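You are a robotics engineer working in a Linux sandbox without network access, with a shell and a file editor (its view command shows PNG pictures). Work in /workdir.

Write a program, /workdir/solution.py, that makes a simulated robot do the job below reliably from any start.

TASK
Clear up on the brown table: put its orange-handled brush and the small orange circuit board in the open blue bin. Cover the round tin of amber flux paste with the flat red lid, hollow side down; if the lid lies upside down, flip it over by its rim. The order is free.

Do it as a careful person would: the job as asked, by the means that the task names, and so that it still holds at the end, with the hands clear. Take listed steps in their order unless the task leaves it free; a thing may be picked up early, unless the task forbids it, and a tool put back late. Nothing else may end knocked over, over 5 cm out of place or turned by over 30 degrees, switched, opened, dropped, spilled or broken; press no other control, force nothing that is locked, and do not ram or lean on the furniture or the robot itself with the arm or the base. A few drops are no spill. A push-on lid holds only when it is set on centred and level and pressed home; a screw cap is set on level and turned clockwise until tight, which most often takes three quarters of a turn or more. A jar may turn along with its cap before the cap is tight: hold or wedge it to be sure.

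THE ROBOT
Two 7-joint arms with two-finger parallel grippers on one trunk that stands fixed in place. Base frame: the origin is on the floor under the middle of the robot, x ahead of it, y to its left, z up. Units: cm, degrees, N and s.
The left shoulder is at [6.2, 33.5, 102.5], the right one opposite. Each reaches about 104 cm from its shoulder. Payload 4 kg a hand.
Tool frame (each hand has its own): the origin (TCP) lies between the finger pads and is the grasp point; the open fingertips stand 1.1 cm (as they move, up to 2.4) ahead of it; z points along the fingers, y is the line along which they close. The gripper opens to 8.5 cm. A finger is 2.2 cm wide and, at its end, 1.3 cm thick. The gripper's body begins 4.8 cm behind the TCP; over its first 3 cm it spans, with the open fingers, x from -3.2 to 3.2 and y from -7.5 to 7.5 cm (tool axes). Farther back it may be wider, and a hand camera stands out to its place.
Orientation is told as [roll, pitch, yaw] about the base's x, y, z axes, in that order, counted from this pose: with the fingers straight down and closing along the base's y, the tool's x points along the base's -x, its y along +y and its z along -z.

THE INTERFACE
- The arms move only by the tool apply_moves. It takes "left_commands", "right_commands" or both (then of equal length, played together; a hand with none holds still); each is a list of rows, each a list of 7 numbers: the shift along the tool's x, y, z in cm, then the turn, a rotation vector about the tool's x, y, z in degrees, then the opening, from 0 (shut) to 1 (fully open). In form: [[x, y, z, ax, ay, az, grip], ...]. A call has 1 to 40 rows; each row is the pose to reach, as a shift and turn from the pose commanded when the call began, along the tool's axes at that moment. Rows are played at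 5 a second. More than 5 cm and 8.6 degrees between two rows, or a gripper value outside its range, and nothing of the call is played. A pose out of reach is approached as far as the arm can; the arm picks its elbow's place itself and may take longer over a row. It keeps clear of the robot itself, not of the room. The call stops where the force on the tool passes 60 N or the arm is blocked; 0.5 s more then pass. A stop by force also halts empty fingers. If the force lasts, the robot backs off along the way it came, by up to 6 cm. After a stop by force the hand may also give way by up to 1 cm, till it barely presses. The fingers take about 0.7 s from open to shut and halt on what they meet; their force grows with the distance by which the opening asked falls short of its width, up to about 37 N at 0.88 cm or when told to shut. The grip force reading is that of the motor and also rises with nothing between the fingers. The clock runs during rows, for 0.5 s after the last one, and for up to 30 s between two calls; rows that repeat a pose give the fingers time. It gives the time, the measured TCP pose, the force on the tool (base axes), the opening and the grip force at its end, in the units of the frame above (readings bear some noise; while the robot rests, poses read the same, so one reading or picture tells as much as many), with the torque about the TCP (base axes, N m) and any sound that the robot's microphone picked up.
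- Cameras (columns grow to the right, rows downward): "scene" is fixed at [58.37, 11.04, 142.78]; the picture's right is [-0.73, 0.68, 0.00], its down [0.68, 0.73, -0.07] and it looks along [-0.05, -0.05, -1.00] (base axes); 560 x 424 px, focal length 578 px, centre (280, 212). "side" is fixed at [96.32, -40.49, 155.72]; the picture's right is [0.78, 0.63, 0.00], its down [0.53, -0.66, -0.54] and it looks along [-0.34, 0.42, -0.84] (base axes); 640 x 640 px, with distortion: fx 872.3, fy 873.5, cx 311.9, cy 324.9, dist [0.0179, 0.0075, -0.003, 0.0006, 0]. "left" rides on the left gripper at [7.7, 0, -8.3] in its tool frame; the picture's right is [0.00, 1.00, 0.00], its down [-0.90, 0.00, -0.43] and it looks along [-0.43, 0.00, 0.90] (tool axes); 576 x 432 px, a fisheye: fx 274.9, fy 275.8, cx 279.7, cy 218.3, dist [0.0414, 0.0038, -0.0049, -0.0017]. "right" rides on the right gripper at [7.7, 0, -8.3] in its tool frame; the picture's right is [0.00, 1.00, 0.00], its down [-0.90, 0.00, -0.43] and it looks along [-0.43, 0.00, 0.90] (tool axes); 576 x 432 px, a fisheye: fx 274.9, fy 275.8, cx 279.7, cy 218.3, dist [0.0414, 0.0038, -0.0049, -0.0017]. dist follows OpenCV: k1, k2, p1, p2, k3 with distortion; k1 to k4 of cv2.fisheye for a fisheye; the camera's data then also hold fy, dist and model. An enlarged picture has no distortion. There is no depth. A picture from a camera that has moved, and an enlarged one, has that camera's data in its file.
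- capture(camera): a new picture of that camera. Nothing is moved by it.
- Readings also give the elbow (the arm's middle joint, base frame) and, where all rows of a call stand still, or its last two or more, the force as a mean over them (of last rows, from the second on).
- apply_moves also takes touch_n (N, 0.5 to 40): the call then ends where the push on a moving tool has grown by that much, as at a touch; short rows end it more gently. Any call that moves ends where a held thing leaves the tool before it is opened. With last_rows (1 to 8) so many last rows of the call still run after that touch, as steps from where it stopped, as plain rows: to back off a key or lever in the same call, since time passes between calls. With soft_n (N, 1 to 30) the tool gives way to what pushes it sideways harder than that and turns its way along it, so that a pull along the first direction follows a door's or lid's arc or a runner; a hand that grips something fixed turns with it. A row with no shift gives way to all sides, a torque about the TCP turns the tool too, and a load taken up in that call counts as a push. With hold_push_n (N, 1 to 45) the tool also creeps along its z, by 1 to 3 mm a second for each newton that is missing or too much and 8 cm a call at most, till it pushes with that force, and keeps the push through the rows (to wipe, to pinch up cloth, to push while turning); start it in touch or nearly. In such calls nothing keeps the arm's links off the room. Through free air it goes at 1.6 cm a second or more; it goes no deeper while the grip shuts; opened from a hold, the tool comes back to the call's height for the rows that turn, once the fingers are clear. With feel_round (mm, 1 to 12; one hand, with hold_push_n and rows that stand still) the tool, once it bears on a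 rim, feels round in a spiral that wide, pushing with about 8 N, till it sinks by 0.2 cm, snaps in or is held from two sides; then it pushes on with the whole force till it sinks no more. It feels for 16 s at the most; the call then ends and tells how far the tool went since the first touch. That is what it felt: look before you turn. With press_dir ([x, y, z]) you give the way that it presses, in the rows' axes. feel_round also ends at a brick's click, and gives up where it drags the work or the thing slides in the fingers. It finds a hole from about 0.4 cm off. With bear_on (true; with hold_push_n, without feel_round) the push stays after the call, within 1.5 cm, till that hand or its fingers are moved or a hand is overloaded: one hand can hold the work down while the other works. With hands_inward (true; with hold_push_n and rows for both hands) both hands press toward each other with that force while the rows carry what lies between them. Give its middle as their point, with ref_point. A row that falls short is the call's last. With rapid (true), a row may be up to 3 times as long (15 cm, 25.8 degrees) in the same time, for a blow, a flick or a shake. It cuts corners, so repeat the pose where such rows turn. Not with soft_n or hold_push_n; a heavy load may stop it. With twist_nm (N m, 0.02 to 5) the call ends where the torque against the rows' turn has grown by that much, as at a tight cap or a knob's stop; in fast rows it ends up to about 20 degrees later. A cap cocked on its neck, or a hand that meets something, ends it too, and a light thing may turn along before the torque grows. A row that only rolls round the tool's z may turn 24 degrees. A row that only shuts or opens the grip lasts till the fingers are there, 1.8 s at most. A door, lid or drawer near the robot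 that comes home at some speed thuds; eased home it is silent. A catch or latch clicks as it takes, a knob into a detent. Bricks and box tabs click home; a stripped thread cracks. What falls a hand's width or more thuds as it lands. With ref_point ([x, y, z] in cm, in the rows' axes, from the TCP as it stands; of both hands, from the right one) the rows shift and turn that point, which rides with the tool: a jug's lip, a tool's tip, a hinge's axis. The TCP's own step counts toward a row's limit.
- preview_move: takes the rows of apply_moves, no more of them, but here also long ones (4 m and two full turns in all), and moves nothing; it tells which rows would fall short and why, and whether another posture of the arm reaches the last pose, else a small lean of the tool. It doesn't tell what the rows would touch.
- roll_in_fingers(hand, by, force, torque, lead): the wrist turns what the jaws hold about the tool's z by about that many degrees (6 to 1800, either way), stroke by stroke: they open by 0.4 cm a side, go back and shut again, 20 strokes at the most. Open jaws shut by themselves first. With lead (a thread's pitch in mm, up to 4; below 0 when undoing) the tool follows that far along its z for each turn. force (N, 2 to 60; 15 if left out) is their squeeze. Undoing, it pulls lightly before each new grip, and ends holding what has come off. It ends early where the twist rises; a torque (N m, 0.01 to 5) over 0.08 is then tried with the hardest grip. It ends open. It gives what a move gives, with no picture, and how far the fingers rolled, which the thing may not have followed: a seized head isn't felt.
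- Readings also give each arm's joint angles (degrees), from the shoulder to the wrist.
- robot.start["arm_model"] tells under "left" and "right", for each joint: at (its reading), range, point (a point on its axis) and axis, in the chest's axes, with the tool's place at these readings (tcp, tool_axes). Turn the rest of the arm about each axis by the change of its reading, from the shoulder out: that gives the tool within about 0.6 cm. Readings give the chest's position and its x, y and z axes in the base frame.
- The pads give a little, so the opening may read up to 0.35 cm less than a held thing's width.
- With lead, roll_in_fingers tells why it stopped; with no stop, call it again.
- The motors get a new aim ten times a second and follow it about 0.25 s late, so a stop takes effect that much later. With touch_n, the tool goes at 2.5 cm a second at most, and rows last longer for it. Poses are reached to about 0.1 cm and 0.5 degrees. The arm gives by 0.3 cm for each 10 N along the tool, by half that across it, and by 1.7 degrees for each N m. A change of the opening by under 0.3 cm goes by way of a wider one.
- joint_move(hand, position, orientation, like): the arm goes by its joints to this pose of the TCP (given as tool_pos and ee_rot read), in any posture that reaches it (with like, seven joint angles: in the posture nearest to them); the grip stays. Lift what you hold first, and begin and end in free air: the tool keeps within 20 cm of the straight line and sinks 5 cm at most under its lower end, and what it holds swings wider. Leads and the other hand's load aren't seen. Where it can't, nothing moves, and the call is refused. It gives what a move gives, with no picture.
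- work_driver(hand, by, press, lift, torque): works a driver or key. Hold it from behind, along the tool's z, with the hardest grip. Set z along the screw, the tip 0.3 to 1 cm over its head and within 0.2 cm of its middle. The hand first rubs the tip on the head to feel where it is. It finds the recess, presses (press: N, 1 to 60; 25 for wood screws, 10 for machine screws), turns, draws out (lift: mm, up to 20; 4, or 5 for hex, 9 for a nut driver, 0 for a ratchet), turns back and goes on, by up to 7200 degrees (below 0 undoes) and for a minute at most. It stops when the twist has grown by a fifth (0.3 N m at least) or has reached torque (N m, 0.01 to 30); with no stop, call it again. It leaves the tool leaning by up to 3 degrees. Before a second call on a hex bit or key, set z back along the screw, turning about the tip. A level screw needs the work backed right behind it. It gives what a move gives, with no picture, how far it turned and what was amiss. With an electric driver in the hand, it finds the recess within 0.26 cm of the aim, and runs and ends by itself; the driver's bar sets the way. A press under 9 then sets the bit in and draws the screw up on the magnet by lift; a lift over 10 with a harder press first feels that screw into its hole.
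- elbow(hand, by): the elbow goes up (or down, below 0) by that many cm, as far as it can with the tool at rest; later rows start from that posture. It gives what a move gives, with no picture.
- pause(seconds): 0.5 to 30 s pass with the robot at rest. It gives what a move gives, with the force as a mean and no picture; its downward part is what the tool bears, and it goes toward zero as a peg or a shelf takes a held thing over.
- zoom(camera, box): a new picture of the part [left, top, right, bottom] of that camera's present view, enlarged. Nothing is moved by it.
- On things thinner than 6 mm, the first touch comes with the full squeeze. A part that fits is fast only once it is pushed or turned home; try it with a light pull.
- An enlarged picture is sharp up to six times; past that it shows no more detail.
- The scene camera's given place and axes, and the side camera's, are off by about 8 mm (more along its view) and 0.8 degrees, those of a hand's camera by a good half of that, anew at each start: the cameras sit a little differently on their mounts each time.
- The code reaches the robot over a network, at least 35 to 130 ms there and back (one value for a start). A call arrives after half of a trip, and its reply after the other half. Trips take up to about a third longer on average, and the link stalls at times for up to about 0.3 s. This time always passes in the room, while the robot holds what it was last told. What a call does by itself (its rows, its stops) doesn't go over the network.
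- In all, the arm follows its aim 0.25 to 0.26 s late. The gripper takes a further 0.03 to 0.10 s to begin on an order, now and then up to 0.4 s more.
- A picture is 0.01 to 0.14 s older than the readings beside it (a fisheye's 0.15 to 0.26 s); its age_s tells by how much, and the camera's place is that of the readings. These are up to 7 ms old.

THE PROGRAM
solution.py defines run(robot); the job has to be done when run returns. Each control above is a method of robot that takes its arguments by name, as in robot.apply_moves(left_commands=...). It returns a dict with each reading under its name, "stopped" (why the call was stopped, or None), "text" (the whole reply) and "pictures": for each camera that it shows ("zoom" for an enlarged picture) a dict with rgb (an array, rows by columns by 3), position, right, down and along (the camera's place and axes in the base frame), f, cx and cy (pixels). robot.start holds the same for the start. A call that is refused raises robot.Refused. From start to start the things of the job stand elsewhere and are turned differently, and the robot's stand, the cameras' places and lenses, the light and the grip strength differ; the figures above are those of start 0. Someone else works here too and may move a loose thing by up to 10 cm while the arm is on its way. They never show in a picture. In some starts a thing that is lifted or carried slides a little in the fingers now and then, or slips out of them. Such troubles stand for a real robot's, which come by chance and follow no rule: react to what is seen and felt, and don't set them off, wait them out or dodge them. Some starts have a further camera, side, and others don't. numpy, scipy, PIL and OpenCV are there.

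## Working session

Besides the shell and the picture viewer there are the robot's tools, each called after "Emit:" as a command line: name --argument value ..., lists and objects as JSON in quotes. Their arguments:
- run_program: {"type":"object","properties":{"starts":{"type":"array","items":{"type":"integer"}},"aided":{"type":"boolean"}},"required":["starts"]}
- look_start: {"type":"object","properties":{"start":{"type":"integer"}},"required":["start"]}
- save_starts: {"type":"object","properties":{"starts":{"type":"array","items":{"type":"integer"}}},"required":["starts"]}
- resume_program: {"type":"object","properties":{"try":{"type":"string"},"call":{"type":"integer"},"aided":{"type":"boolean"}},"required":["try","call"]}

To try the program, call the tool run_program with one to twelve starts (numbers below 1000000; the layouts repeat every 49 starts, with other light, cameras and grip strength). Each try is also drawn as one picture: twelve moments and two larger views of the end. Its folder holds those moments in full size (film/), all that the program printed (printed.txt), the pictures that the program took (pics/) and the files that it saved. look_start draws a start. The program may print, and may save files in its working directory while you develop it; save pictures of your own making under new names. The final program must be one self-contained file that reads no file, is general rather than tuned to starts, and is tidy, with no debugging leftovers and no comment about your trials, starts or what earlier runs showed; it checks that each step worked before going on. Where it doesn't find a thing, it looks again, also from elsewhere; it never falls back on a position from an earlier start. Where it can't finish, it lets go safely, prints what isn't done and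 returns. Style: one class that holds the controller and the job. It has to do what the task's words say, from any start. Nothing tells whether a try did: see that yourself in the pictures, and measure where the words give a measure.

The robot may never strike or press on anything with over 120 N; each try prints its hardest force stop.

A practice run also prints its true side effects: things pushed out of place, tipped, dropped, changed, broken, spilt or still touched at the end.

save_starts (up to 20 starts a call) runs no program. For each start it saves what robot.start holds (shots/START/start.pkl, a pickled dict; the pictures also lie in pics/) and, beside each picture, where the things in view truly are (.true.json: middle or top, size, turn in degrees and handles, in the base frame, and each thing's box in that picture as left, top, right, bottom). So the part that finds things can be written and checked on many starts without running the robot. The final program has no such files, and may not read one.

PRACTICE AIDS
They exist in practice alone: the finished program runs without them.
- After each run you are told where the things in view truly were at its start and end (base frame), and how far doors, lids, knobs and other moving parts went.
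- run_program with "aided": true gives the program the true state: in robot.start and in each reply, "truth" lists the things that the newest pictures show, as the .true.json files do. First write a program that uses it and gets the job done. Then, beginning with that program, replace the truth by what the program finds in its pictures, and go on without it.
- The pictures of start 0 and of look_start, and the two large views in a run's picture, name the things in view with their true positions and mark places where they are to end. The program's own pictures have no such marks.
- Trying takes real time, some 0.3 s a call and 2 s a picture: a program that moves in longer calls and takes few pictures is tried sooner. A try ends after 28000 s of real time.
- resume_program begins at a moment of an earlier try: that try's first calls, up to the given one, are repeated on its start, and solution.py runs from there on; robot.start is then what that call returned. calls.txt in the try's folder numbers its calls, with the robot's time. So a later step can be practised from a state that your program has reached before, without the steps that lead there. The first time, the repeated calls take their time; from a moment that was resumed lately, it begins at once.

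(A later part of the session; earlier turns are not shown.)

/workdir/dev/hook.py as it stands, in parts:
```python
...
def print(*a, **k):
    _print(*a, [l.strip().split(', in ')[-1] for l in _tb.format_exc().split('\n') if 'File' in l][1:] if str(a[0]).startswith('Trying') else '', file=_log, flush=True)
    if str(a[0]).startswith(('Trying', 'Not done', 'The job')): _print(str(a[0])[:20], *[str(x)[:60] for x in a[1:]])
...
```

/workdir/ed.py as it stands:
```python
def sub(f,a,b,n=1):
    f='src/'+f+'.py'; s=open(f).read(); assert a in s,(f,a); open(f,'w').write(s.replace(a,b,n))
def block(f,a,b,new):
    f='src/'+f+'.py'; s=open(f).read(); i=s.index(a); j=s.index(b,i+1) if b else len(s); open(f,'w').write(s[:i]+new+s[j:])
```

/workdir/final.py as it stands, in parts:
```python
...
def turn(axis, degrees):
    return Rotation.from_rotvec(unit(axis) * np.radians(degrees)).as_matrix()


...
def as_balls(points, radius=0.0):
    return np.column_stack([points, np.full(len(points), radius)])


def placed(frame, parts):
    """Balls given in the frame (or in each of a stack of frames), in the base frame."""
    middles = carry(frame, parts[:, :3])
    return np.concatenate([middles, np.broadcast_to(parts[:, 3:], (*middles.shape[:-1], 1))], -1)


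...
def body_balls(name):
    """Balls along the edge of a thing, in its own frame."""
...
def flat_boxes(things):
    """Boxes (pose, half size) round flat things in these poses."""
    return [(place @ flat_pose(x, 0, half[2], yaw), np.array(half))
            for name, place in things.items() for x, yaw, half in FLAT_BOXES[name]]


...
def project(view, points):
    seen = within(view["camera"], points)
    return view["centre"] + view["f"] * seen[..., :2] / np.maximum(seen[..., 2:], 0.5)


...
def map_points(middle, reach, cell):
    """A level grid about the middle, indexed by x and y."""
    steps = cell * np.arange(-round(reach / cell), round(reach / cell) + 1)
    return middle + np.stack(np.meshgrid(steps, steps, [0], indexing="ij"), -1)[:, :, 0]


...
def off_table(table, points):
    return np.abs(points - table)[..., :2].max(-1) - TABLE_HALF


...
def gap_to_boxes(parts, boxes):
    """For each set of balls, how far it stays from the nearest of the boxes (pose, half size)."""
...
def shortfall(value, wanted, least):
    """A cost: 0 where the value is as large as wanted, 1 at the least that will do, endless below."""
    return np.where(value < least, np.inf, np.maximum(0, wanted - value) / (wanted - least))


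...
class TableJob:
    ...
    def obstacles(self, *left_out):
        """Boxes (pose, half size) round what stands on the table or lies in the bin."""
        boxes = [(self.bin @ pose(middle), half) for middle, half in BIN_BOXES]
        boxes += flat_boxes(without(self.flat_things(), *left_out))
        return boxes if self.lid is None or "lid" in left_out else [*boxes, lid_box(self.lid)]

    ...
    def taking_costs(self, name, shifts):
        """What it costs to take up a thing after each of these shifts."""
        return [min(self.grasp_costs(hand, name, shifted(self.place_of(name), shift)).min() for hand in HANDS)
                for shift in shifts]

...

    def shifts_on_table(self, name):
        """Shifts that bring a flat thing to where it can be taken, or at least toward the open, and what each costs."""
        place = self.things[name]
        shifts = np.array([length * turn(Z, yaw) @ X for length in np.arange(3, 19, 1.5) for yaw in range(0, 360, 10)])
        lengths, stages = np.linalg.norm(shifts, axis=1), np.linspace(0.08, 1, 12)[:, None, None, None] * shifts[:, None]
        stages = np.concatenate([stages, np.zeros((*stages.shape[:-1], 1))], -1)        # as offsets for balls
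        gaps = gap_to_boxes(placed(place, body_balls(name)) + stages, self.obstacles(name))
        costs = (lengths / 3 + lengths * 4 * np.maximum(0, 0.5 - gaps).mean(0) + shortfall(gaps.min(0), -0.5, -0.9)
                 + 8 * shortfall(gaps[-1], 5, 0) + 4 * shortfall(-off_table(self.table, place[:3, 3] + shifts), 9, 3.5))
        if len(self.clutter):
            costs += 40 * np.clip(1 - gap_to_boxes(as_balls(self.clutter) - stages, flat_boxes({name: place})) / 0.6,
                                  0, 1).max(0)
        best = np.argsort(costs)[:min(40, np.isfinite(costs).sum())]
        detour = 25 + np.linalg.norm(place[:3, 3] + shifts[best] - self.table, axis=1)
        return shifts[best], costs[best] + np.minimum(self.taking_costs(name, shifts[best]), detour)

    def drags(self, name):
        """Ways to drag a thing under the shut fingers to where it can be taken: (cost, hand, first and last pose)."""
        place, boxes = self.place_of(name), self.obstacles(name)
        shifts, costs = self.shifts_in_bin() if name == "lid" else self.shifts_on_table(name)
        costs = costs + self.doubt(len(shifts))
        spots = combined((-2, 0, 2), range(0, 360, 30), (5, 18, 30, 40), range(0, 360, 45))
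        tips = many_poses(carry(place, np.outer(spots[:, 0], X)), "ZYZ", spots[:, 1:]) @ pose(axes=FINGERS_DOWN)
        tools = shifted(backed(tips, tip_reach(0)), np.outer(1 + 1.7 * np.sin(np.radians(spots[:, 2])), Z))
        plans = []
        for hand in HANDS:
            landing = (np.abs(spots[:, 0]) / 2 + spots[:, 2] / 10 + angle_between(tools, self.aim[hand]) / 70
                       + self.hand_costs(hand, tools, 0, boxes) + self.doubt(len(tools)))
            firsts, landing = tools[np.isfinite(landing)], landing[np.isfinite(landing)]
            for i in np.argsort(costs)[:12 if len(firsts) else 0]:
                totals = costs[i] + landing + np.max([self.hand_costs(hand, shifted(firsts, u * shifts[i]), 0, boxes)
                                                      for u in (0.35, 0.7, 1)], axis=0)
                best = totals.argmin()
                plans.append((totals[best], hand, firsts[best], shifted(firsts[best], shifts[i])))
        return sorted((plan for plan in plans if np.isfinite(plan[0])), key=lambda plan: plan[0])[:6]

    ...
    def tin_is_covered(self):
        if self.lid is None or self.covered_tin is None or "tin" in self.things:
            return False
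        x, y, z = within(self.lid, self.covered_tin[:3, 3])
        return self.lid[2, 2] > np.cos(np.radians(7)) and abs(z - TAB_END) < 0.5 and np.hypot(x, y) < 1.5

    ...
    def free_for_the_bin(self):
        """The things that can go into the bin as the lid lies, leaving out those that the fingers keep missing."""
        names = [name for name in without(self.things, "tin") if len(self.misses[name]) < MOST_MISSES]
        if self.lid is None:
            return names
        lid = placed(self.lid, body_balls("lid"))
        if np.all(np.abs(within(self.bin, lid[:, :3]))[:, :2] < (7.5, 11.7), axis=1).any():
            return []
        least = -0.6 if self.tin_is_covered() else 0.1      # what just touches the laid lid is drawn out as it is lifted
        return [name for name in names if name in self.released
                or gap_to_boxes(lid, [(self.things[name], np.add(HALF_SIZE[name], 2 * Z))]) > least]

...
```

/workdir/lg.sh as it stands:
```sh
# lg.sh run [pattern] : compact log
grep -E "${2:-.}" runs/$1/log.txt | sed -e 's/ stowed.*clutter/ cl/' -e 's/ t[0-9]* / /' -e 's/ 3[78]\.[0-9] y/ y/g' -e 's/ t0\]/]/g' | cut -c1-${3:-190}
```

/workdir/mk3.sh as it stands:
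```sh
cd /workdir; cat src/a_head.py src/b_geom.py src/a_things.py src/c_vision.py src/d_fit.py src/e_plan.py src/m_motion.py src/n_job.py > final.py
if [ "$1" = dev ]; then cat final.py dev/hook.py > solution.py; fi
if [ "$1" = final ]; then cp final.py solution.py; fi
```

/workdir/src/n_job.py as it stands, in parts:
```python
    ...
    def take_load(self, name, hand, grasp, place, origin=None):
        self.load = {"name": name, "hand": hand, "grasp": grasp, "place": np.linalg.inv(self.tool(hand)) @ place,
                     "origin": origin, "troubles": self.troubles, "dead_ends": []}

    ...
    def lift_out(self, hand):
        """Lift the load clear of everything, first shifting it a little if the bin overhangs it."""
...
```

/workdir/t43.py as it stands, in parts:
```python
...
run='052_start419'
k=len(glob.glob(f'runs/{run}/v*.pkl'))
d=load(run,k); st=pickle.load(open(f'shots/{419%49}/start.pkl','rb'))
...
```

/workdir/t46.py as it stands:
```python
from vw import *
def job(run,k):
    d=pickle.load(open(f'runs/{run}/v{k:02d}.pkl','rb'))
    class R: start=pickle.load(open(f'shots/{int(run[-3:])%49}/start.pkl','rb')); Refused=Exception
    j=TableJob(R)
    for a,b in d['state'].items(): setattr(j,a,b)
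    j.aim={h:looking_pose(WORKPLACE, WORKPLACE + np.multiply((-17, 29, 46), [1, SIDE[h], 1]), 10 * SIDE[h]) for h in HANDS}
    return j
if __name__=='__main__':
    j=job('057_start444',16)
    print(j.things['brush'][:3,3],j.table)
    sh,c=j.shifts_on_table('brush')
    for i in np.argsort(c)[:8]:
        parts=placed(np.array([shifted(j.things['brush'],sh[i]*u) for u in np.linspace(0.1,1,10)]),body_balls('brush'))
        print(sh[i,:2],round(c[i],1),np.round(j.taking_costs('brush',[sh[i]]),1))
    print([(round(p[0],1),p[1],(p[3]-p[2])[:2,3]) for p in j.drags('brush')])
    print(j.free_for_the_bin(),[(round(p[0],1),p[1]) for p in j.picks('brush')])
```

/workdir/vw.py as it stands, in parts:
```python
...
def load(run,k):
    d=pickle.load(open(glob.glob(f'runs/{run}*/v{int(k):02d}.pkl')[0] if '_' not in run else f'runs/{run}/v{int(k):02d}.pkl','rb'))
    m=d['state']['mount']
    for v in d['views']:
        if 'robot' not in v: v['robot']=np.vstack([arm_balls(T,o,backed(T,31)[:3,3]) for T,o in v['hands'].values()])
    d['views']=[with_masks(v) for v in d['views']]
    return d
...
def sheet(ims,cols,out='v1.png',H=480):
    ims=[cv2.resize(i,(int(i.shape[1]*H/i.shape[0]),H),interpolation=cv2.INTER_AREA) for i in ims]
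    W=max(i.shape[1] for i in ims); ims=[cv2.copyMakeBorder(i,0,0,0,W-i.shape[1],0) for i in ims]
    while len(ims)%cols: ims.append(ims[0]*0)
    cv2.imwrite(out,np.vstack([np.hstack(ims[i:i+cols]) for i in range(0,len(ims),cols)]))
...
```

```bash
cd /workdir && python3 - <<'E'
from ed import *
block('n_job','    def shifts_on_table(self, name):','    def drags(self, name):','''    def shifts_on_table(self, name):
        """Shifts that bring a flat thing to where it can be taken, or at least toward the open, and what each costs."""
        place = self.things[name]
        shifts = np.array([length * turn(Z, yaw) @ X for length in np.arange(3, 19, 1.5) for yaw in range(0, 360, 10)])
        lengths, ends = np.linalg.norm(shifts, axis=1), place[:3, 3] + shifts
        stages = np.multiply.outer(np.linspace(0.08, 1, 12), as_balls(shifts)[:, None])
        gaps = gap_to_boxes(placed(place, body_balls(name)) + stages, self.obstacles(name))
        costs = (lengths / 3 + lengths * 4 * np.maximum(0, 0.5 - gaps).mean(0) + shortfall(gaps.min(0), -0.5, -0.9)
                 + 8 * shortfall(gaps[-1], 5, 0) + 4 * shortfall(-off_table(self.table, ends), 9, 3.5))
        if len(self.clutter):
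            to_clutter = gap_to_boxes(as_balls(self.clutter) - stages, flat_boxes({name: place})).min(0)
            costs += 40 * np.clip(1 - to_clutter / 0.6, 0, 1)
        best = np.argsort(costs)[:min(40, np.isfinite(costs).sum())]
        further_drag = 25 + np.linalg.norm(ends[best] - self.table, axis=1)
        return shifts[best], costs[best] + np.minimum(self.taking_costs(name, shifts[best]), further_drag)

''')
sub('n_job','''        least = -0.6 if self.tin_is_covered() else 0.1      # what just touches the laid lid is drawn out as it is lifted
''','''        least = -0.6 if self.tin_is_covered() else 0.1      # what just touches the laid lid can be lifted out aside
''')
E
python3 t46.py | sed 's/np.float64//g' | tail -4; awk 'length>120' final.py; sh mk3.sh dev; rm -rf src_057; cp -r src src_057
```

```text
[-9.87 -3.59] 23.4 [0.]
[-2.95 -0.52] 27.2 [0.]
[((9.6), 'left', array([-5.64, -2.05])), ((9.6), 'right', array([-5.64, -2.05])), ((11.4), 'left', array([-4.23, -1.54])), ((11.4), 'right', array([-4.23, -1.54])), ((11.8), 'left', array([-2.82, -1.03])), ((11.8), 'right', array([-2.82, -1.03]))]
['brush'] [((5.6), 'left'), ((5.6), 'left'), ((6.1), 'left'), ((6.1), 'left'), ((42.8), 'right'), ((42.8), 'right'), ((43.2), 'right'), ((43.2), 'right')]
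```

Emit:
run_program --starts '[444,447,448,450,451,452,453,454,455,456,457,458]' --aided true

```text
start 444: the program ran to its end; ended at 267 s after 145 calls; force stops 0; side effects: screw tipped; picture: runs/058_start444/film.png
truly, at the start (base frame, cm): flat brush middle [54.1, 2.7, 38.5], turned 16.0 degrees; parts bin middle [67.1, 21.4, 44.2], turned 81.0 degrees; audio board middle [59.1, -7.6, 38.7], turned -99.0 degrees; lid middle [63.5, 18.5, 46.5], turned -99.0 degrees; tin of flux paste middle [69.5, -2.6, 38.8], turned 84.0 degrees; piece of sleeving middle [49.7, -5.4, 38.3]; brass lug middle [54.5, -1.2, 38.1], turned -89.0 degrees; fan rotor middle [61.3, -38.0, 39.4], turned to -0.0 degrees (shut 0.0, open 360.0)
truly, at the end (base frame, cm): flat brush middle [67.0, 21.3, 38.9], turned -9.0 degrees; parts bin middle [67.1, 21.3, 44.2], turned 81.0 degrees; audio board middle [69.8, 21.0, 40.2], turned -67.0 degrees; lid middle [69.7, -2.3, 39.8], turned 120.0 degrees; tin of flux paste middle [69.5, -2.6, 38.8], turned 84.0 degrees; piece of sleeving middle [49.7, -5.4, 38.3]; fan rotor middle [61.3, -38.0, 39.4], turned to -0.0 degrees (shut 0.0, open 360.0); brass lug middle [54.5, -1.2, 38.1], turned -89.0 degrees
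truly, parts that move: fan rotor turns from 0 (shut) to 360 (open) degrees: -0 at the start, -0 to -0 on the way, -0 at the end; fan head turns from 0 (shut) to 25 (open) degrees: -0 at the start, -0 to -0 on the way, -0 at the end
The job is done.

start 447: the program ran to its end; ended at 245 s after 138 calls; force stops 0; side effects: none; picture: runs/058_start447/film.png
truly, at the start (base frame, cm): flat brush middle [49.1, -2.3, 38.5], turned 16.0 degrees; parts bin middle [64.3, 13.7, 44.2], turned 107.0 degrees; audio board middle [55.1, -7.5, 38.7], turned -89.0 degrees; lid middle [59.0, 12.7, 51.8], turned -90.0 degrees; tin of flux paste middle [68.9, -4.9, 38.8], turned -74.0 degrees; piece of sleeving middle [44.7, -10.4, 38.3]; brass lug middle [49.5, -6.2, 38.1], turned -89.0 degrees
truly, at the end (base frame, cm): flat brush middle [64.2, 13.7, 38.9], turned 16.0 degrees; parts bin middle [64.3, 13.7, 44.2], turned 107.0 degrees; audio board middle [66.1, 13.2, 40.1], turned -163.0 degrees; lid middle [68.9, -5.0, 39.8], turned -107.0 degrees; tin of flux paste middle [68.9, -4.9, 38.8], turned -74.0 degrees; piece of sleeving middle [44.7, -10.4, 38.3]; brass lug middle [49.3, -6.2, 38.1], turned -89.0 degrees; fan rotor middle [56.3, -43.0, 39.4], turned to -0.0 degrees (shut 0.0, open 360.0); screw middle [42.2, -2.4, 38.3], turned -170.0 degrees
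truly, parts that move: fan rotor turns from 0 (shut) to 360 (open) degrees: -0 at the start, -0 to -0 on the way, -0 at the end; fan head turns from 0 (shut) to 25 (open) degrees: -0 at the start, -0 to -0 on the way, -0 at the end
The job is done.

start 448: the program ran to its end; ended at 1154 s after 600 calls; force stops 0; side effects: none; picture: runs/058_start448/film.png
truly, at the start (base frame, cm): flat brush middle [54.1, -7.3, 38.5], turned 16.0 degrees; parts bin middle [74.6, 9.3, 44.2], turned 169.0 degrees; audio board middle [77.8, -18.8, 38.7], turned 82.0 degrees; lid middle [54.5, 7.3, 39.9], turned -112.0 degrees; tin of flux paste middle [55.8, 1.9, 38.8], turned -29.0 degrees; piece of sleeving middle [49.7, -15.4, 38.3]; brass lug middle [54.5, -11.2, 38.1], turned -89.0 degrees; screw middle [47.2, -7.4, 38.3], turned -170.0 degrees; fan rotor middle [61.3, -48.0, 39.4], turned to -0.0 degrees (shut 0.0, open 360.0)
truly, at the end (base frame, cm): flat brush middle [75.2, 10.5, 38.9], turned -85.0 degrees; parts bin middle [74.6, 9.3, 44.2], turned 169.0 degrees; audio board middle [77.2, 13.5, 39.8], turned -166.0 degrees; lid middle [55.6, 2.0, 39.8], turned 72.0 degrees; tin of flux paste middle [55.8, 1.9, 38.8], turned -29.0 degrees; piece of sleeving middle [49.7, -15.4, 38.3]; brass lug middle [54.5, -11.2, 38.1], turned -89.0 degrees; screw middle [47.2, -7.4, 38.3], turned -170.0 degrees
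truly, parts that move: fan rotor turns from 0 (shut) to 360 (open) degrees: -0 at the start, -0 to -0 on the way, -0 at the end; fan head turns from 0 (shut) to 25 (open) degrees: -0 at the start, -0 to -0 on the way, -0 at the end
Trying again: the board has been moved
Trying again: the board has left the fingers
Trying again: the board has left the fingers
Trying again: the board has left the fingers
Trying again: the board has left the fingers
Trying again: the board has left the fingers
Trying again: the board has left the fingers
The job is done.

start 450: the program ran to its end; ended at 261 s after 141 calls; force stops 0; side effects: none; picture: runs/058_start450/film.png
truly, at the start (base frame, cm): flat brush middle [49.1, -2.3, 38.5], turned 16.0 degrees; parts bin middle [64.7, 16.7, 44.2], turned -99.0 degrees; audio board middle [39.5, 11.6, 38.7], turned 147.0 degrees; lid middle [58.4, 13.5, 46.7], turned -99.0 degrees; tin of flux paste middle [70.1, -4.7, 38.8], turned -111.0 degrees; brass lug middle [49.5, -6.2, 38.1], turned -89.0 degrees; piece of sleeving middle [44.7, -10.4, 38.3]; screw middle [42.2, -2.4, 38.3], turned -170.0 degrees
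truly, at the end (base frame, cm): flat brush middle [64.5, 16.8, 38.9], turned -9.0 degrees; parts bin middle [64.7, 16.7, 44.2], turned -99.0 degrees; audio board middle [64.8, 16.8, 40.1], turned 51.0 degrees; lid middle [70.2, -4.6, 39.8], turned 125.0 degrees; tin of flux paste middle [70.1, -4.7, 38.8], turned -111.0 degrees; piece of sleeving middle [44.7, -10.4, 38.3]; brass lug middle [49.5, -6.2, 38.1], turned -89.0 degrees; fan rotor middle [56.3, -43.0, 39.4], turned to -0.0 degrees (shut 0.0, open 360.0); screw middle [42.2, -2.4, 38.3], turned -170.0 degrees
truly, parts that move: fan rotor turns from 0 (shut) to 360 (open) degrees: -0 at the start, -0 to -0 on the way, -0 at the end
The job is done.

start 451: the program ran to its end; ended at 309 s after 168 calls; force stops 0; side effects: none; picture: runs/058_start451/film.png
truly, at the start (base frame, cm): flat brush middle [54.1, -2.3, 38.5], turned 16.0 degrees; parts bin middle [71.6, 16.0, 44.2], turned 173.0 degrees; audio board middle [59.7, -12.3, 38.7], turned -108.0 degrees; lid middle [54.7, 8.7, 39.1], turned -90.0 degrees; tin of flux paste middle [75.7, -13.9, 38.8], turned -116.0 degrees; piece of sleeving middle [49.7, -10.4, 38.3]; fan rotor middle [61.3, -43.0, 39.4], turned to -0.0 degrees (shut 0.0, open 360.0)
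truly, at the end (base frame, cm): flat brush middle [71.6, 16.0, 39.3], turned -83.0 degrees; parts bin middle [71.6, 16.0, 44.2], turned 173.0 degrees; audio board middle [71.8, 17.5, 39.1], turned -97.0 degrees; lid middle [75.8, -14.0, 39.6], turned 76.0 degrees; tin of flux paste middle [75.7, -13.9, 38.8], turned -116.0 degrees; piece of sleeving middle [49.7, -10.4, 38.3]; brass lug middle [54.5, -6.2, 38.1], turned -89.0 degrees; screw middle [47.2, -2.3, 38.3], turned -170.0 degrees
truly, parts that move: fan rotor turns from 0 (shut) to 360 (open) degrees: -0 at the start, -0 to -0 on the way, -0 at the end; fan head turns from 0 (shut) to 25 (open) degrees: -0 at the start, -0 to -0 on the way, -0 at the end
The job is done.

start 452: the program ran to its end; ended at 313 s after 180 calls; force stops 0; side effects: none; picture: runs/058_start452/film.png
truly, at the start (base frame, cm): flat brush middle [49.1, -2.3, 38.5], turned 16.0 degrees; parts bin middle [54.4, 15.8, 44.2], turned -69.0 degrees; audio board middle [55.1, -7.5, 38.7], turned -89.0 degrees; lid middle [59.8, 13.4, 47.0], turned -90.0 degrees; tin of flux paste middle [71.3, -12.4, 38.8], turned 90.0 degrees; piece of sleeving middle [44.7, -10.4, 38.3]; brass lug middle [49.5, -6.2, 38.1], turned -89.0 degrees
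truly, at the end (base frame, cm): flat brush middle [54.1, 16.6, 38.9], turned 5.0 degrees; parts bin middle [54.4, 15.8, 44.2], turned -69.0 degrees; audio board middle [53.0, 15.1, 40.1], turned -38.0 degrees; lid middle [71.4, -12.5, 39.6], turned 161.0 degrees; tin of flux paste middle [71.3, -12.4, 38.8], turned 90.0 degrees; piece of sleeving middle [44.7, -10.4, 38.3]; brass lug middle [49.3, -6.2, 38.1], turned -88.0 degrees; fan rotor middle [56.3, -43.0, 39.4], turned to -0.0 degrees (shut 0.0, open 360.0); screw middle [42.2, -2.4, 38.3], turned -170.0 degrees
truly, parts that move: fan rotor turns from 0 (shut) to 360 (open) degrees: -0 at the start, -0 to -0 on the way, -0 at the end; fan head turns from 0 (shut) to 25 (open) degrees: -0 at the start, -0 to -0 on the way, -0 at the end; small pliers handle turns from 0 (shut) to 30 (open) degrees: 0 at the start, 0 to 0 on the way, 0 at the end
Trying again: the brush has been moved
The job is done.

start 453: the program ran to its end; ended at 700 s after 373 calls; force stops 0; side effects: screw tipped; picture: runs/058_start453/film.png
truly, at the start (base frame, cm): flat brush middle [49.1, 2.7, 38.5], turned 16.0 degrees; parts bin middle [68.5, 17.5, 44.2], turned 0.0 degrees; audio board middle [55.1, -2.5, 38.7], turned -89.0 degrees; lid middle [51.1, 17.5, 38.8], turned -90.0 degrees; tin of flux paste middle [68.5, -0.4, 38.8], turned -173.0 degrees; piece of sleeving middle [44.7, -5.4, 38.3]; brass lug middle [49.5, -1.2, 38.1], turned -89.0 degrees; screw middle [42.2, 2.6, 38.3], turned -170.0 degrees; fan rotor middle [56.3, -38.0, 39.4], turned to -0.0 degrees (shut 0.0, open 360.0)
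truly, at the end (base frame, cm): flat brush middle [67.4, 16.7, 38.9], turned -90.0 degrees; parts bin middle [68.5, 17.5, 44.2], turned 0.0 degrees; audio board middle [69.6, 20.4, 39.9], turned -90.0 degrees; lid middle [67.5, -0.7, 39.8], turned 175.0 degrees; tin of flux paste middle [68.5, -0.4, 38.8], turned -173.0 degrees; fan rotor middle [56.3, -38.0, 39.4], turned to -0.0 degrees (shut 0.0, open 360.0); piece of sleeving middle [44.7, -5.4, 38.3]; brass lug middle [48.0, -1.4, 38.1], turned -79.0 degrees
truly, parts that move: fan rotor turns from 0 (shut) to 360 (open) degrees: -0 at the start, -0 to -0 on the way, -0 at the end; fan head turns from 0 (shut) to 25 (open) degrees: -0 at the start, -0 to -0 on the way, -0 at the end
Trying again: the brush has left the fingers
Trying again: the brush has left the fingers
Trying again: the brush has left the fingers
Trying again: the board has left the fingers
Trying again: the left arm was stopped on its way (stopped in row 1 (left 
Trying again: the board has left the fingers
Trying again: the board has left the fingers
Trying again: the board has left the fingers
Trying again: the board has been moved
Trying again: the board has left the fingers
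The job is done.

start 454: the program ran to its end; ended at 288 s after 165 calls; force stops 0; side effects: none; picture: runs/058_start454/film.png
truly, at the start (base frame, cm): flat brush middle [49.1, -2.3, 38.5], turned 16.0 degrees; parts bin middle [52.0, 17.6, 44.2], turned -104.0 degrees; audio board middle [55.1, -7.5, 38.7], turned -89.0 degrees; lid middle [59.6, 12.2, 51.2], turned -93.0 degrees; tin of flux paste middle [70.0, -5.1, 38.8], turned -126.0 degrees
truly, at the end (base frame, cm): flat brush middle [49.0, 19.0, 38.9], turned -12.0 degrees; parts bin middle [52.0, 17.6, 44.2], turned -104.0 degrees; audio board middle [53.5, 17.0, 40.2], turned -74.0 degrees; lid middle [70.0, -5.3, 39.8], turned -114.0 degrees; tin of flux paste middle [70.0, -5.1, 38.8], turned -126.0 degrees; piece of sleeving middle [44.7, -10.4, 38.3]; brass lug middle [49.0, -6.2, 38.1], turned -89.0 degrees; fan rotor middle [56.3, -43.0, 39.4], turned to -0.0 degrees (shut 0.0, open 360.0)
truly, parts that move: fan rotor turns from 0 (shut) to 360 (open) degrees: -0 at the start, -0 to -0 on the way, -0 at the end; fan head turns from 0 (shut) to 25 (open) degrees: -0 at the start, -0 to -0 on the way, -0 at the end; small pliers handle turns from 0 (shut) to 30 (open) degrees: 0 at the start, 0 to 0 on the way, 0 at the end
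Trying again: the brush has left the fingers
Trying again: the brush has left the fingers
The job is done.

start 455: the program ran to its end; ended at 658 s after 392 calls; force stops 0; side effects: spares box/cap on the floor; spares box/cap was dropped, not set down; picture: runs/058_start455/film.png
truly, at the start (base frame, cm): flat brush middle [49.1, -2.3, 38.5], turned 16.0 degrees; parts bin middle [63.2, 16.7, 44.2], turned -116.0 degrees; audio board middle [60.4, -13.8, 38.7], turned -84.0 degrees; lid middle [65.1, 15.5, 39.2], turned -35.0 degrees; tin of flux paste middle [66.8, -4.5, 38.8], turned 76.0 degrees; piece of sleeving middle [44.7, -10.4, 38.3]; brass lug middle [49.5, -6.2, 38.1], turned -89.0 degrees; fan rotor middle [56.3, -43.0, 39.4], turned to -0.0 degrees (shut 0.0, open 360.0)
truly, at the end (base frame, cm): flat brush middle [63.5, 16.4, 38.9], turned -21.0 degrees; parts bin middle [63.6, 16.3, 44.2], turned -111.0 degrees; audio board middle [65.1, 15.8, 40.2], turned -77.0 degrees; lid middle [88.1, -16.8, 1.8], turned -162.0 degrees; tin of flux paste middle [67.1, -4.3, 38.8], turned 76.0 degrees; piece of sleeving middle [44.7, -10.4, 38.3]; brass lug middle [49.5, -6.2, 38.1], turned -89.0 degrees; fan rotor middle [56.3, -43.0, 39.4], turned to -0.0 degrees (shut 0.0, open 360.0); screw middle [42.2, -2.3, 38.3], turned -170.0 degrees
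truly, parts that move: fan rotor turns from 0 (shut) to 360 (open) degrees: -0 at the start, -0 to -0 on the way, -0 at the end; small pliers handle turns from 0 (shut) to 30 (open) degrees: 0 at the start, 0 to 0 on the way, 0 at the end; fan head turns from 0 (shut) to 25 (open) degrees: -0 at the start, -0 to -0 on the way, -0 at the end
Trying again: the lid has left the fingers
Trying again: the lid has left the fingers
Trying again: the lid is not where it was
Trying again: the lid is not where it was
Trying again: the lid or something beside it has been moved
Trying again: the lid or something beside it has been moved
Trying again: the lid has left the fingers
Trying again: the left arm was stopped on its way (stopped in row 1 (left 
Trying again: the bin or the lid is not found
Trying again: the bin or the lid is not found
Trying again: the brush has left the fingers
Trying again: the board has left the fingers
Not done: the tin is

start 456: the program ran to its end; ended at 296 s after 166 calls; force stops 0; side effects: none; picture: runs/058_start456/film.png
truly, at the start (base frame, cm): flat brush middle [59.1, -2.3, 38.5], turned 16.0 degrees; parts bin middle [78.5, 12.5, 44.2], turned 0.0 degrees; audio board middle [61.7, 9.2, 38.7], turned 58.0 degrees; lid middle [62.6, 11.0, 39.5], turned -73.0 degrees; tin of flux paste middle [67.7, -14.3, 38.8], turned -171.0 degrees; piece of sleeving middle [54.7, -10.4, 38.3]; brass lug middle [59.5, -6.2, 38.1], turned -89.0 degrees; screw middle [52.2, -2.3, 38.3], turned -170.0 degrees
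truly, at the end (base frame, cm): flat brush middle [79.5, 11.1, 38.9], turned -75.0 degrees; parts bin middle [78.5, 12.5, 44.2], turned 0.0 degrees; audio board middle [81.4, 16.0, 39.7], turned 12.0 degrees; lid middle [67.6, -14.3, 39.8], turned 0.0 degrees; tin of flux paste middle [67.7, -14.3, 38.8], turned -171.0 degrees; piece of sleeving middle [54.7, -10.4, 38.3]; brass lug middle [59.5, -6.2, 38.1], turned -89.0 degrees; screw middle [52.2, -2.3, 38.3], turned -170.0 degrees
truly, parts that move: fan rotor turns from 0 (shut) to 360 (open) degrees: -0 at the start, -0 to -0 on the way, -0 at the end; fan head turns from 0 (shut) to 25 (open) degrees: -0 at the start, -0 to -0 on the way, -0 at the end
The job is done.

start 457: the program ran to its end; ended at 320 s after 169 calls; force stops 0; side effects: none; picture: runs/058_start457/film.png
truly, at the start (base frame, cm): flat brush middle [49.1, -7.3, 38.5], turned 16.0 degrees; parts bin middle [70.8, 7.6, 44.2], turned 177.0 degrees; audio board middle [48.1, 3.5, 38.7], turned 172.0 degrees; lid middle [50.4, 5.8, 39.7], turned -86.0 degrees; tin of flux paste middle [63.6, -10.9, 38.8], turned -78.0 degrees; piece of sleeving middle [44.7, -15.4, 38.3]; brass lug middle [49.5, -11.2, 38.1], turned -89.0 degrees; screw middle [42.2, -7.4, 38.3], turned -170.0 degrees
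truly, at the end (base frame, cm): flat brush middle [70.8, 7.7, 38.9], turned -78.0 degrees; parts bin middle [70.8, 7.6, 44.2], turned 177.0 degrees; audio board middle [70.7, 6.3, 40.2], turned -138.0 degrees; lid middle [63.6, -10.8, 39.8], turned -17.0 degrees; tin of flux paste middle [63.6, -10.9, 38.8], turned -78.0 degrees; piece of sleeving middle [44.7, -15.4, 38.3]; brass lug middle [49.5, -11.2, 38.1], turned -89.0 degrees; screw middle [42.2, -7.4, 38.3], turned -170.0 degrees
truly, parts that move: fan rotor turns from 0 (shut) to 360 (open) degrees: -0 at the start, -0 to -0 on the way, -0 at the end; fan head turns from 0 (shut) to 25 (open) degrees: -0 at the start, -0 to -0 on the way, -0 at the end
The job is done.

start 458: the program ran to its end; ended at 270 s after 145 calls; force stops 0; side effects: none; picture: runs/058_start458/film.png
truly, at the start (base frame, cm): flat brush middle [49.1, -2.3, 38.5], turned 16.0 degrees; parts bin middle [65.6, 15.3, 44.2], turned -92.0 degrees; audio board middle [45.6, 12.2, 38.7], turned 67.0 degrees; lid middle [59.4, 13.0, 46.1], turned -92.0 degrees; tin of flux paste middle [71.9, -10.6, 38.8], turned -94.0 degrees; piece of sleeving middle [44.7, -10.4, 38.3]; brass lug middle [49.5, -6.2, 38.1], turned -89.0 degrees; screw middle [42.2, -2.4, 38.3], turned -170.0 degrees; fan rotor middle [56.3, -43.0, 39.4], turned to -0.0 degrees (shut 0.0, open 360.0)
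truly, at the end (base frame, cm): flat brush middle [65.2, 15.6, 38.9], turned -1.0 degrees; parts bin middle [65.6, 15.2, 44.2], turned -91.0 degrees; audio board middle [67.1, 15.3, 40.2], turned 119.0 degrees; lid middle [71.6, -10.5, 39.6], turned 150.0 degrees; tin of flux paste middle [71.9, -10.6, 38.8], turned -94.0 degrees; piece of sleeving middle [44.7, -10.4, 38.3]; brass lug middle [49.5, -6.2, 38.1], turned -89.0 degrees; fan rotor middle [56.3, -43.0, 39.4], turned to -0.0 degrees (shut 0.0, open 360.0); screw middle [42.2, -2.4, 38.3], turned -170.0 degrees
truly, parts that move: fan rotor turns from 0 (shut) to 360 (open) degrees: -0 at the start, -0 to -0 on the way, -0 at the end; fan head turns from 0 (shut) to 25 (open) degrees: -0 at the start, -0 to -0 on the way, -0 at the end
The job is done.
```

```bash
cd /workdir; sh lg.sh 058_start444 'fetch|pinch|felt|lower|drag|snd' 150; cat > t47.py <<'E'
from vw import *
# the screw's surroundings in each view of a run
run=sys.argv[1]; ims=[]
fs=sorted(glob.glob(f'runs/{run}/v*.pkl'))
c=np.array(pickle.load(open(fs[0],'rb'))['truth']['flat brush']['centre'])+(-6.9,0,-0.3)
for f in fs[:int(sys.argv[2]) if len(sys.argv)>2 else 99]:
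    d=pickle.load(open(f,'rb')); t=d['truth'].get('screw')
    print(f[-6:-4],t and (t['centre'],t['yaw'],t['tilt']),end='; ') if t and (f==fs[0] or t!=last) and (t['centre'],t['tilt'])!=(globals().get('lc'),globals().get('lt')) else 0
    last=t; lc=t and t['centre']; lt=t and t['tilt']
    best=None
    for v in d['views']:
        v['camera']=v['nominal']@d['state']['mount'][v['hand']]
        g=map_points(c,3,0.04); p=project(v,g.reshape(-1,3)).reshape(*g.shape[:2],2).astype(np.float32)
        if p.min()<0 or p[...,0].max()>v['rgb'].shape[1] or p[...,1].max()>v['rgb'].shape[0]: continue
        s=np.linalg.norm(p[0,0]-p[-1,-1])
        if best is None or s>best[0]: best=(s,cv2.remap(v['rgb'][...,::-1].copy(),p[...,0],p[...,1],1))
    if best: ims.append(cv2.putText(best[1],f[-6:-4],(3,14),0,0.5,(0,255,255),1))
sheet(ims,8,H=150)
E
python3 t47.py 058_start444
```

```text
#21 fetch lid ['8.4 l T', '11.8 l T', '16.6 l T'] 
#30 pinch left tool [63.0 15.7 54.8 y-9 t138] in thing [-8.51  0.    2.61] [ 0.24  0.   -0.97] LOOSE 
#34   felt [-0.   -0.03 -0.04] w 1.34 
#51 lower lid [69.5 -2.5 39.8 y-60] tool [65.7 4.9 42.2 y-151 t167] 
#66 fetch brush ['2.0 l T', '2.1 l T', '4.9 l T'] 
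#76 pinch left tool [57.6 3.8 40.1 y17 t180] in thing [3.6 0.  2.3] [ 0.  0. -1.]  
#80   felt [ 0.    0.   -0.14] w 3.42 
#87 lower brush [67.0 21.4 39.7 y-8 t10] tool [70.2 20.9 42.7 y-9 t170] 
#103 fetch board ['10.3 l T', '10.8 l T', '11.4 l T'] 
#114 pinch left tool [60.1 -7.8 39.6 y-9 t161] in thing [-0.92  0.    2.05] [-0.33  0.   -0.95]  
#118   felt [ 0.08 -0.01 -0.23] w 6.29 
#125 lower board [70.0 20.9 y-158] tool [71.0 21.3 40.7 y22 t161] 
01 ([47.2, 2.6, 38.3], -170.0, 12); 13 ([47.1, 3.0, 38.3], -155.0, 72); 
```

View /workdir/v1.png

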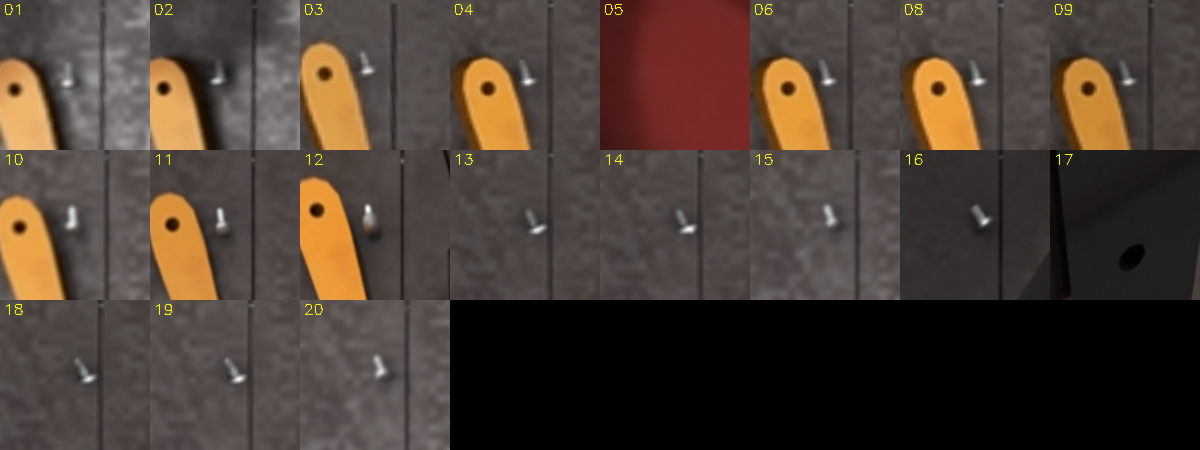

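```bash
cd /workdir && cat > t48.py <<'E'
from t46 import *
j=job('058_start444',12); P=j.things['brush']
g=[g for g in j.grasps['brush'] if abs(g['shut'][0,3]-3.6)<.01 and g['shut'][2,2]<-.999][0]
j.aim['left']=P@g['shut']; j.tool=lambda h:j.aim[h]; j.width=lambda h:3.4
j.take_load('brush','left',g,P); del j.things['brush']
j.must_move=lambda h,w,**k: print('to',w[:3,3]-j.aim[h][:3,3])
j.lift_out('left')
E
python3 t48.py; echo 448; sh lg.sh 058_start448 'survey|pinch|felt|drag |Try|snd|lower|hand_over' 150 | sed -e "s/Trying again: the//" -e "s/\['.*\]//" | cut -c1-130
```

```text
to [-0.84  1.13  1.5 ]
to [-0.84  1.13 15.  ]
448
#21 survey v3 bin[74.6 9.2 y169](e-0.01,-0.06) lid[54.4 7.3 39.9 y68 t171](e-0.15,0.00,-0.05 t171) board[77.5 -18.8 y173](e-0.35,0
#32 pinch left tool [51.0 -8.3 40.5 y17 t161] in thing [-3.28  0.    2.62] [ 0.33  0.   -0.95]  
#36   felt [ 0.03  0.01 -0.08] w 1.71 
#44 lower brush [75.6 9.1 39.8 y-86 t16] tool [74.7 11.7 43.1 y-90 t166] 
#61 survey v8 bi li board[77.3 -18.8 y173](e-0.45,0.00) cl 198 
#73 pinch right tool [77.1 -18.7 39.7 y-7 t153] in thing [0.81 0.   2.1 ] [-0.45  0.   -0.89]  
#77   felt [ 0.11 -0.01 -0.21] w 6.29 
#84 lower board [63.2 -13.5 y180] tool [62.6 -13.4 40.3 y-0 t153] 
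#100 survey v13 bi li board[63.2 -13.2 y179](e-0.15,-0.10) cl 186 
 board has been moved 
#124 survey v17 bi li board[72.2 -12.5 y179](e-0.25,0.00) cl 191 
#135 pinch right tool [71.7 -12.5 39.6 y179 t153] in thing [0.81 0.   2.1 ] [-0.45  0.   -0.89]  
#139   felt [ 0.09 -0.   -0.17] w 6.28 
 board has left the fingers ['begin_next', 'fetch', 'fetch', 'lift_out', 'must_move', 'must_move', 'move', 'play', 'play', 'lose_l
#151 survey v21 bi li bo cl 191 
#163 pinch right tool [71.5 -12.4 39.6 y-1 t161] in thing [0.58 0.   2.05] [-0.33  0.   -0.95]  
#167   felt [ 0.05 -0.   -0.15] w 6.29 
#174 lower board [63.2 -13.5 y-160] tool [62.8 -13.7 40.3 y20 t161] 
#190 survey v26 bi li board[63.1 -13.6 y21](e-0.15,0.00) cl 192 
#202 pinch right tool [63.0 -13.7 39.5 y21 t168] in thing [-0.37  0.    1.98] [ 0.21  0.   -0.98]  
#206   felt [ 0.05  0.02 -0.24] w 6.29 
 board has left the fingers ['begin_next', 'fetch', 'fetch', 'lift_out', 'must_move', 'must_move', 'move', 'play', 'play', 'lose_l
#219 survey v30 bi li bo cl 190 
#230 pinch right tool [62.4 -13.9 39.5 y-159 t161] in thing [-0.58  0.    2.05] [ 0.33  0.   -0.95]  
#234   felt [ 0.07  0.03 -0.21] w 6.30 
#241 lower board [60.8 -13.5 y40] tool [60.4 -13.9 40.3 y-140 t161] 
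#256 survey v35 bi li board[60.8 -13.6 y40](e-0.05,-0.10) cl 185 
#267 pinch right tool [60.4 -13.8 39.4 y-140 t168] in thing [-0.37  0.    1.98] [ 0.21  0.   -0.98]  
#271   felt [ 0.01  0.01 -0.09] w 6.28 
#278 lower board [60.8 -13.5 y40] tool [60.4 -13.7 40.2 y-140 t168] 
 board has left the fingers 
#291 survey v40 bi li bo cl 192 
#303 pinch right tool [61.8 -12.5 39.5 y40 t168] in thing [1.13 0.   1.98] [ 0.21  0.   -0.98]  
#307   felt [ 0.04  0.03 -0.23] w 6.30 
#314 lower board [60.8 -13.5 y60] tool [61.3 -12.7 40.2 y60 t168] 
#329 survey v45 bi li bo cl 191 
#340 pinch right tool [61.3 -12.9 39.6 y60 t153] in thing [0.69 0.   2.1 ] [ 0.45  0.   -0.89]  
#344   felt [ 0.02  0.03 -0.08] w 6.26 
 board has left the fingers ['begin_next', 'fetch', 'fetch', 'lift_out', 'must_move', 'must_move', 'move', 'play', 'play', 'lose_l
#355 survey v49 bi li board[59.5 -12.9 y62](e-0.05,0.00) cl 180 
#366 pinch right tool [60.8 -10.6 39.6 y62 t161] in thing [2.42 0.   2.05] [ 0.33  0.   -0.95]  
#370   felt [ 0.04  0.07 -0.25] w 6.26 
 board has left the fingers ['begin_next', 'fetch', 'fetch', 'lift_out', 'must_move', 'must_move', 'move', 'play', 'play', 'lose_l
#382 survey v53 bi li bo cl 192 
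#395 pinch right tool [60.5 -10.6 39.5 y-118 t168] in thing [2.63 0.   1.98] [ 0.21  0.   -0.98]  
#399   felt [ 0.01  0.03 -0.15] w 6.29 
 board has left the fingers ['begin_next', 'fetch', 'fetch', 'lift_out', 'must_move', 'must_move', 'move', 'play', 'play', 'lose_l
#411 survey v57 bi li bo cl 185 
#422 pinch right tool [60.5 -10.4 39.6 y64 t161] in thing [2.42 0.   2.05] [ 0.33  0.   -0.95]  
#426   felt [ 0.03  0.06 -0.18] w 6.30 
#433 lower board [60.8 -13.5 y80] tool [61.2 -11.1 40.3 y80 t161] 
#448 survey v62 bi li board[60.8 -13.6 y81](e-0.05,0.00) cl 189 
#459 pinch right tool [60.2 -16.8 39.5 y80 t168] in thing [-3.37  0.    1.98] [ 0.21  0.   -0.98]  
#463   felt [ 0.01  0.05 -0.22] w 6.27 
#470 lower board [60.8 -13.5 y100] tool [61.4 -16.8 40.2 y100 t168] 
#485 survey v67 bi li bo cl 193 
#494 pinch left tool [60.8 -14.3 39.9 y-80 t153] in thing [-0.69  0.    2.1 ] [-0.45  0.   -0.89]  
#498   felt [ 0. -0. -0.] w 6.28 
#505 lower board [76.4 13.4 39.7 y109 t16] tool [76.3 12.2 41.6 y-77 t160] 
#520 survey v72 bi li cl 171 
#529 pinch left tool [50.5 11.2 41.2 y68 t171] in thing [ 2.1  -4.76 -2.2 ] [0. 0. 1.]  
#533   felt [-0.01  0.01  0.08] w 0.27 
#541 hand_over 
#560 pinch right tool [52.0 0.7 67.6 y166 t94] in thing [-2.1  -5.06  2.45] [ 0.    0.36 -0.93]  
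#564   felt [-0.02 -0.08  0.01] w 1.40 
#581 lower lid [55.6 1.9 40.0 y-108] tool [51.5 5.5 42.3 y-108 t157] 
#598 survey v81 bi lid[55.5 2.0 40.0 y73 t1](e-0.15,0.00,0.18 t0) cl 121 
```

```bash
cd /workdir && sed -n '/^def reach_room/,/^def /p' src/b_geom.py; echo 455; sh lg.sh 058_start455 'survey|pinch|felt|drag |Try|snd|lower|hand_over|load v|glance' 190 | sed -e "s/Trying again: the//" -e "s/\['begin_next', 'fetch', //" | cut -c1-150 | head -52; echo 453;  sh lg.sh 058_start453 'survey|pinch|drag |Try|snd|lower' 190 | sed -e "s/Trying again: the//" -e "s/\['begin_next', 'fetch', //" | cut -c1-130 | head -12; python3 t47.py 058_start453 16
```

```text
def reach_room(arm, tools):
    """Roughly how many cm each tool pose lies inside the arm's reach (below 0: outside)."""
    along = tools[..., :3, 2]
    wrist = tools[..., :3, 3] - WRIST_BEHIND_TCP * along
    span = wrist - arm["shoulder"]
    length = np.linalg.norm(span, axis=-1)
    bent = np.clip(length, 30, UPPER_ARM + FOREARM)
    at_shoulder = np.degrees(np.arccos((UPPER_ARM ** 2 + bent ** 2 - FOREARM ** 2) / (2 * UPPER_ARM * bent)))
    at_wrist = np.degrees(np.arccos((FOREARM ** 2 + bent ** 2 - UPPER_ARM ** 2) / (2 * FOREARM * bent)))
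    droop = np.degrees(np.arccos(span[..., 2] / length)) - at_shoulder
    kink = np.degrees(np.arccos(np.clip((along * span).sum(-1) / length, -1, 1)))
    kink = np.minimum(kink + 0.3 * at_wrist, np.maximum(kink - 0.2 * at_wrist, 108))
    off_trunk = np.hypot(wrist[..., 0], np.maximum(np.abs(wrist[..., 1]) - 15, 0)) - 25
    return np.min([72.6 - length, length - 34, (120 - droop) / 2, (110 - kink) / 2, off_trunk], axis=0)


455
#21 survey v3 bin[63.2 16.7 y-116](e0.02,-0.01) lid[65.2 15.4 39.1 y-35 t179](e0.12,-0.07,-0.15 t180) board[60.5 -13.7 y6](e0.10,0.10) brush[49.3 -2.4
#29 glance v4 bi li bo br ti 
#30 pinch left tool [57.4 17.2 41.4 y-80 t167] in thing [-7.38  3.02 -2.39] [0.16 0.16 0.97]  
#34   felt [-0.01  0.09  0.38] w 0.17 
#39 load v5 True moved 0.58 cm 1.0 deg [63.0 16.5 53.0 y-35 t178] (e0.01,0.11,-0.29 t178) w 0.17 
#42 glance v6 bi bo br ti 
#42 hand_over 
 lid has left the fingers ['deliver', 'hand_over', 'hand_over', 'travel', 'travel', 'move', 'play', 'play', 'lose_load']
#54 survey v8 bi lid[61.7 18.8 40.1 y160 t2](e0.01,-0.07,-0.12 t0) bo br ti cl 125 
#60 glance v9 bi li bo br ti 
#61 pinch left tool [54.0 21.6 42.8 y-110 t176] in thing [8.13 0.   2.82] [-0.07  0.   -1.  ]  
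#65   felt [-0.02 -0.    0.26] w 1.52 
 lid has left the fingers 'fetch', 'check_load', 'lose_load']
#76 survey v11 bin[64.5 16.0 y-110](e0.08,-0.01) lid[63.8 16.8 40.2 y-20](e0.08,-0.14,0.02 t0) bo br ti cl 116 
#76 drag lid ['10.1 l [63.9 16.9 43.7 y150 t175] to [ 1.93 -3.08]', '10.5 l [63.9 16.9 43.7 y150 t175] to [ 2.69 -0.96]'] 
#92 survey v13 bi lid[64.3 15.2 46.3 y-19 t29](e-1.43,1.23,6.13 t0) bo br ti cl 136 
#98 glance v14 bi lid[64.3 15.2 46.3 y-19 t29](e-1.43,1.23,6.13 t0) bo br ti 
 lid is not where it was 'fetch']
#107 survey v16 bi lid[63.6 15.2 47.7 y-23 t36](e-2.11,1.23,7.50 t0) bo br ti cl 130 
#114 glance v17 bi lid[63.6 15.2 47.7 y-23 t36](e-2.11,1.23,7.50 t0) bo br ti 
 lid is not where it was 'fetch']
#123 survey v19 bi lid[64.2 14.9 45.3 y-17 t37](e-1.45,0.85,5.12 t0) bo br ti cl 129 
#130 glance v20 bi lid[64.2 14.9 45.3 y-17 t37](e-1.45,0.85,5.12 t0) bo br ti 
 lid or something beside it has been moved 'fetch']
#139 survey v22 bi lid[66.0 13.8 40.7 y-20 t5](e0.25,-0.20,0.49 t0) bo br ti cl 136 
#145 glance v23 bi li bo br ti 
 lid or something beside it has been moved 'fetch']
#154 survey v25 bi li bo br ti cl 133 
#161 glance v26 bi li bo br ti 
#162 pinch left tool [58.1 16.6 42.9 y70 t176] in thing [-8.13  0.    2.82] [ 0.07  0.   -1.  ]  
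#166   felt [-0.01  0.    0.12] w 1.20 
#171 load v27 True moved 0.08 cm 0.9 deg [63.9 15.5 54.7 y-20 t1] (e0.01,-0.13,-0.05 t0) w 1.20 
#174 glance v28 bin[63.7 16.4 y-111](e0.10,0.08) bo br ti 
 lid has left the fingers ['deliver', 'check_load', 'lose_load']
 left arm was stopped on its way (stopped in row 1 (left hand): the held thing left the tool; the commanded pose is now the measured one) ['survey', '
 bin or the lid is not found ['survey', 'survey']
 bin or the lid is not found ['survey', 'survey']
#247 survey v43 bi bo br ti cl 134 
#255 glance v44 bi bo br ti 
#258 pinch left tool [52.7 -1.3 39.8 y-163 t180] in thing [3.6 0.  2.3] [ 0.  0. -1.]  
#262   felt [0.   0.   0.08] w 3.40 
 brush has left the fingers 'fetch', 'lift_out', 'must_move', 'must_move', 'move', 'play', 'play', 'lose_load']
#273 survey v47 bi bo ti br cl 130 
#279 glance v48 bi bo ti br 
#282 pinch left tool [52.7 -1.4 40.1 y-163 t180] in thing [3.6 0.  2.3] [ 0.  0. -1.]  
#286   felt [ 0.    0.   -0.15] w 3.41 
#293 glance v50 bi bo ti 
#293 lower brush [63.6 16.3 39.7 y-21 t10] tool [66.6 15.2 42.8 y159 t170] 
#308 survey v52 bi bo ti cl 129 
#321 glance v53 bi bo ti 
#324 pinch left tool [59.9 -13.9 39.6 y6 t153] in thing [-0.81  0.    2.1 ] [ 0.45  0.   -0.89]  
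#328   felt [ 0.09  0.01 -0.18] w 6.29 
453
#21 survey v3 bin[68.5 17.5 y-0](e-0.00,0.02) lid[51.1 17.5 y90 t179](e-0.01,0.02,0.09 t180) board[55.0 -2.4 y1](e-0.05,0.05) brus
#32 pinch left tool [46.2 1.9 40.5 y17 t168] in thing [-3.    0.    2.57] [ 0.21  0.   -0.98]  
 brush has left the fingers 'fetch', 'lift_out', 'must_move', 'must_move', 'move', 'play', 'play', 'lose_load']
#51 survey v7 bi li bo ti brush[46.1 2.3 y14](e-0.05,0.05) cl 105 
#60 pinch left tool [45.2 2.0 40.3 y-165 t180] in thing [-1.   0.   2.4] [ 0.  0. -1.]  
 brush has left the fingers 'fetch', 'lift_out', 'must_move', 'must_move', 'move', 'play', 'play', 'lose_load']
#75 survey v11 bi li bo ti br cl 102 
#84 pinch left tool [45.0 2.0 40.4 y15 t180] in thing [-1.   0.   2.4] [ 0.  0. -1.]  
#96 lower brush [67.5 17.5 39.7 y-90 t10] tool [67.5 18.9 42.1 y-90 t170] 
 brush has left the fingers ['deliver', 'lower', 'lower', 'move', 'play', 'play', 'lose_load']
#108 survey v16 bi li bo ti cl 109 
#117 pinch left tool [57.6 -2.4 39.8 y1 t168] in thing [2.63 0.   1.98] [ 0.21  0.   -0.98]  
01 ([42.2, 2.6, 38.3], -170.0, 12); 14 ([42.0, 3.0, 38.3], -150.0, 90); 
```

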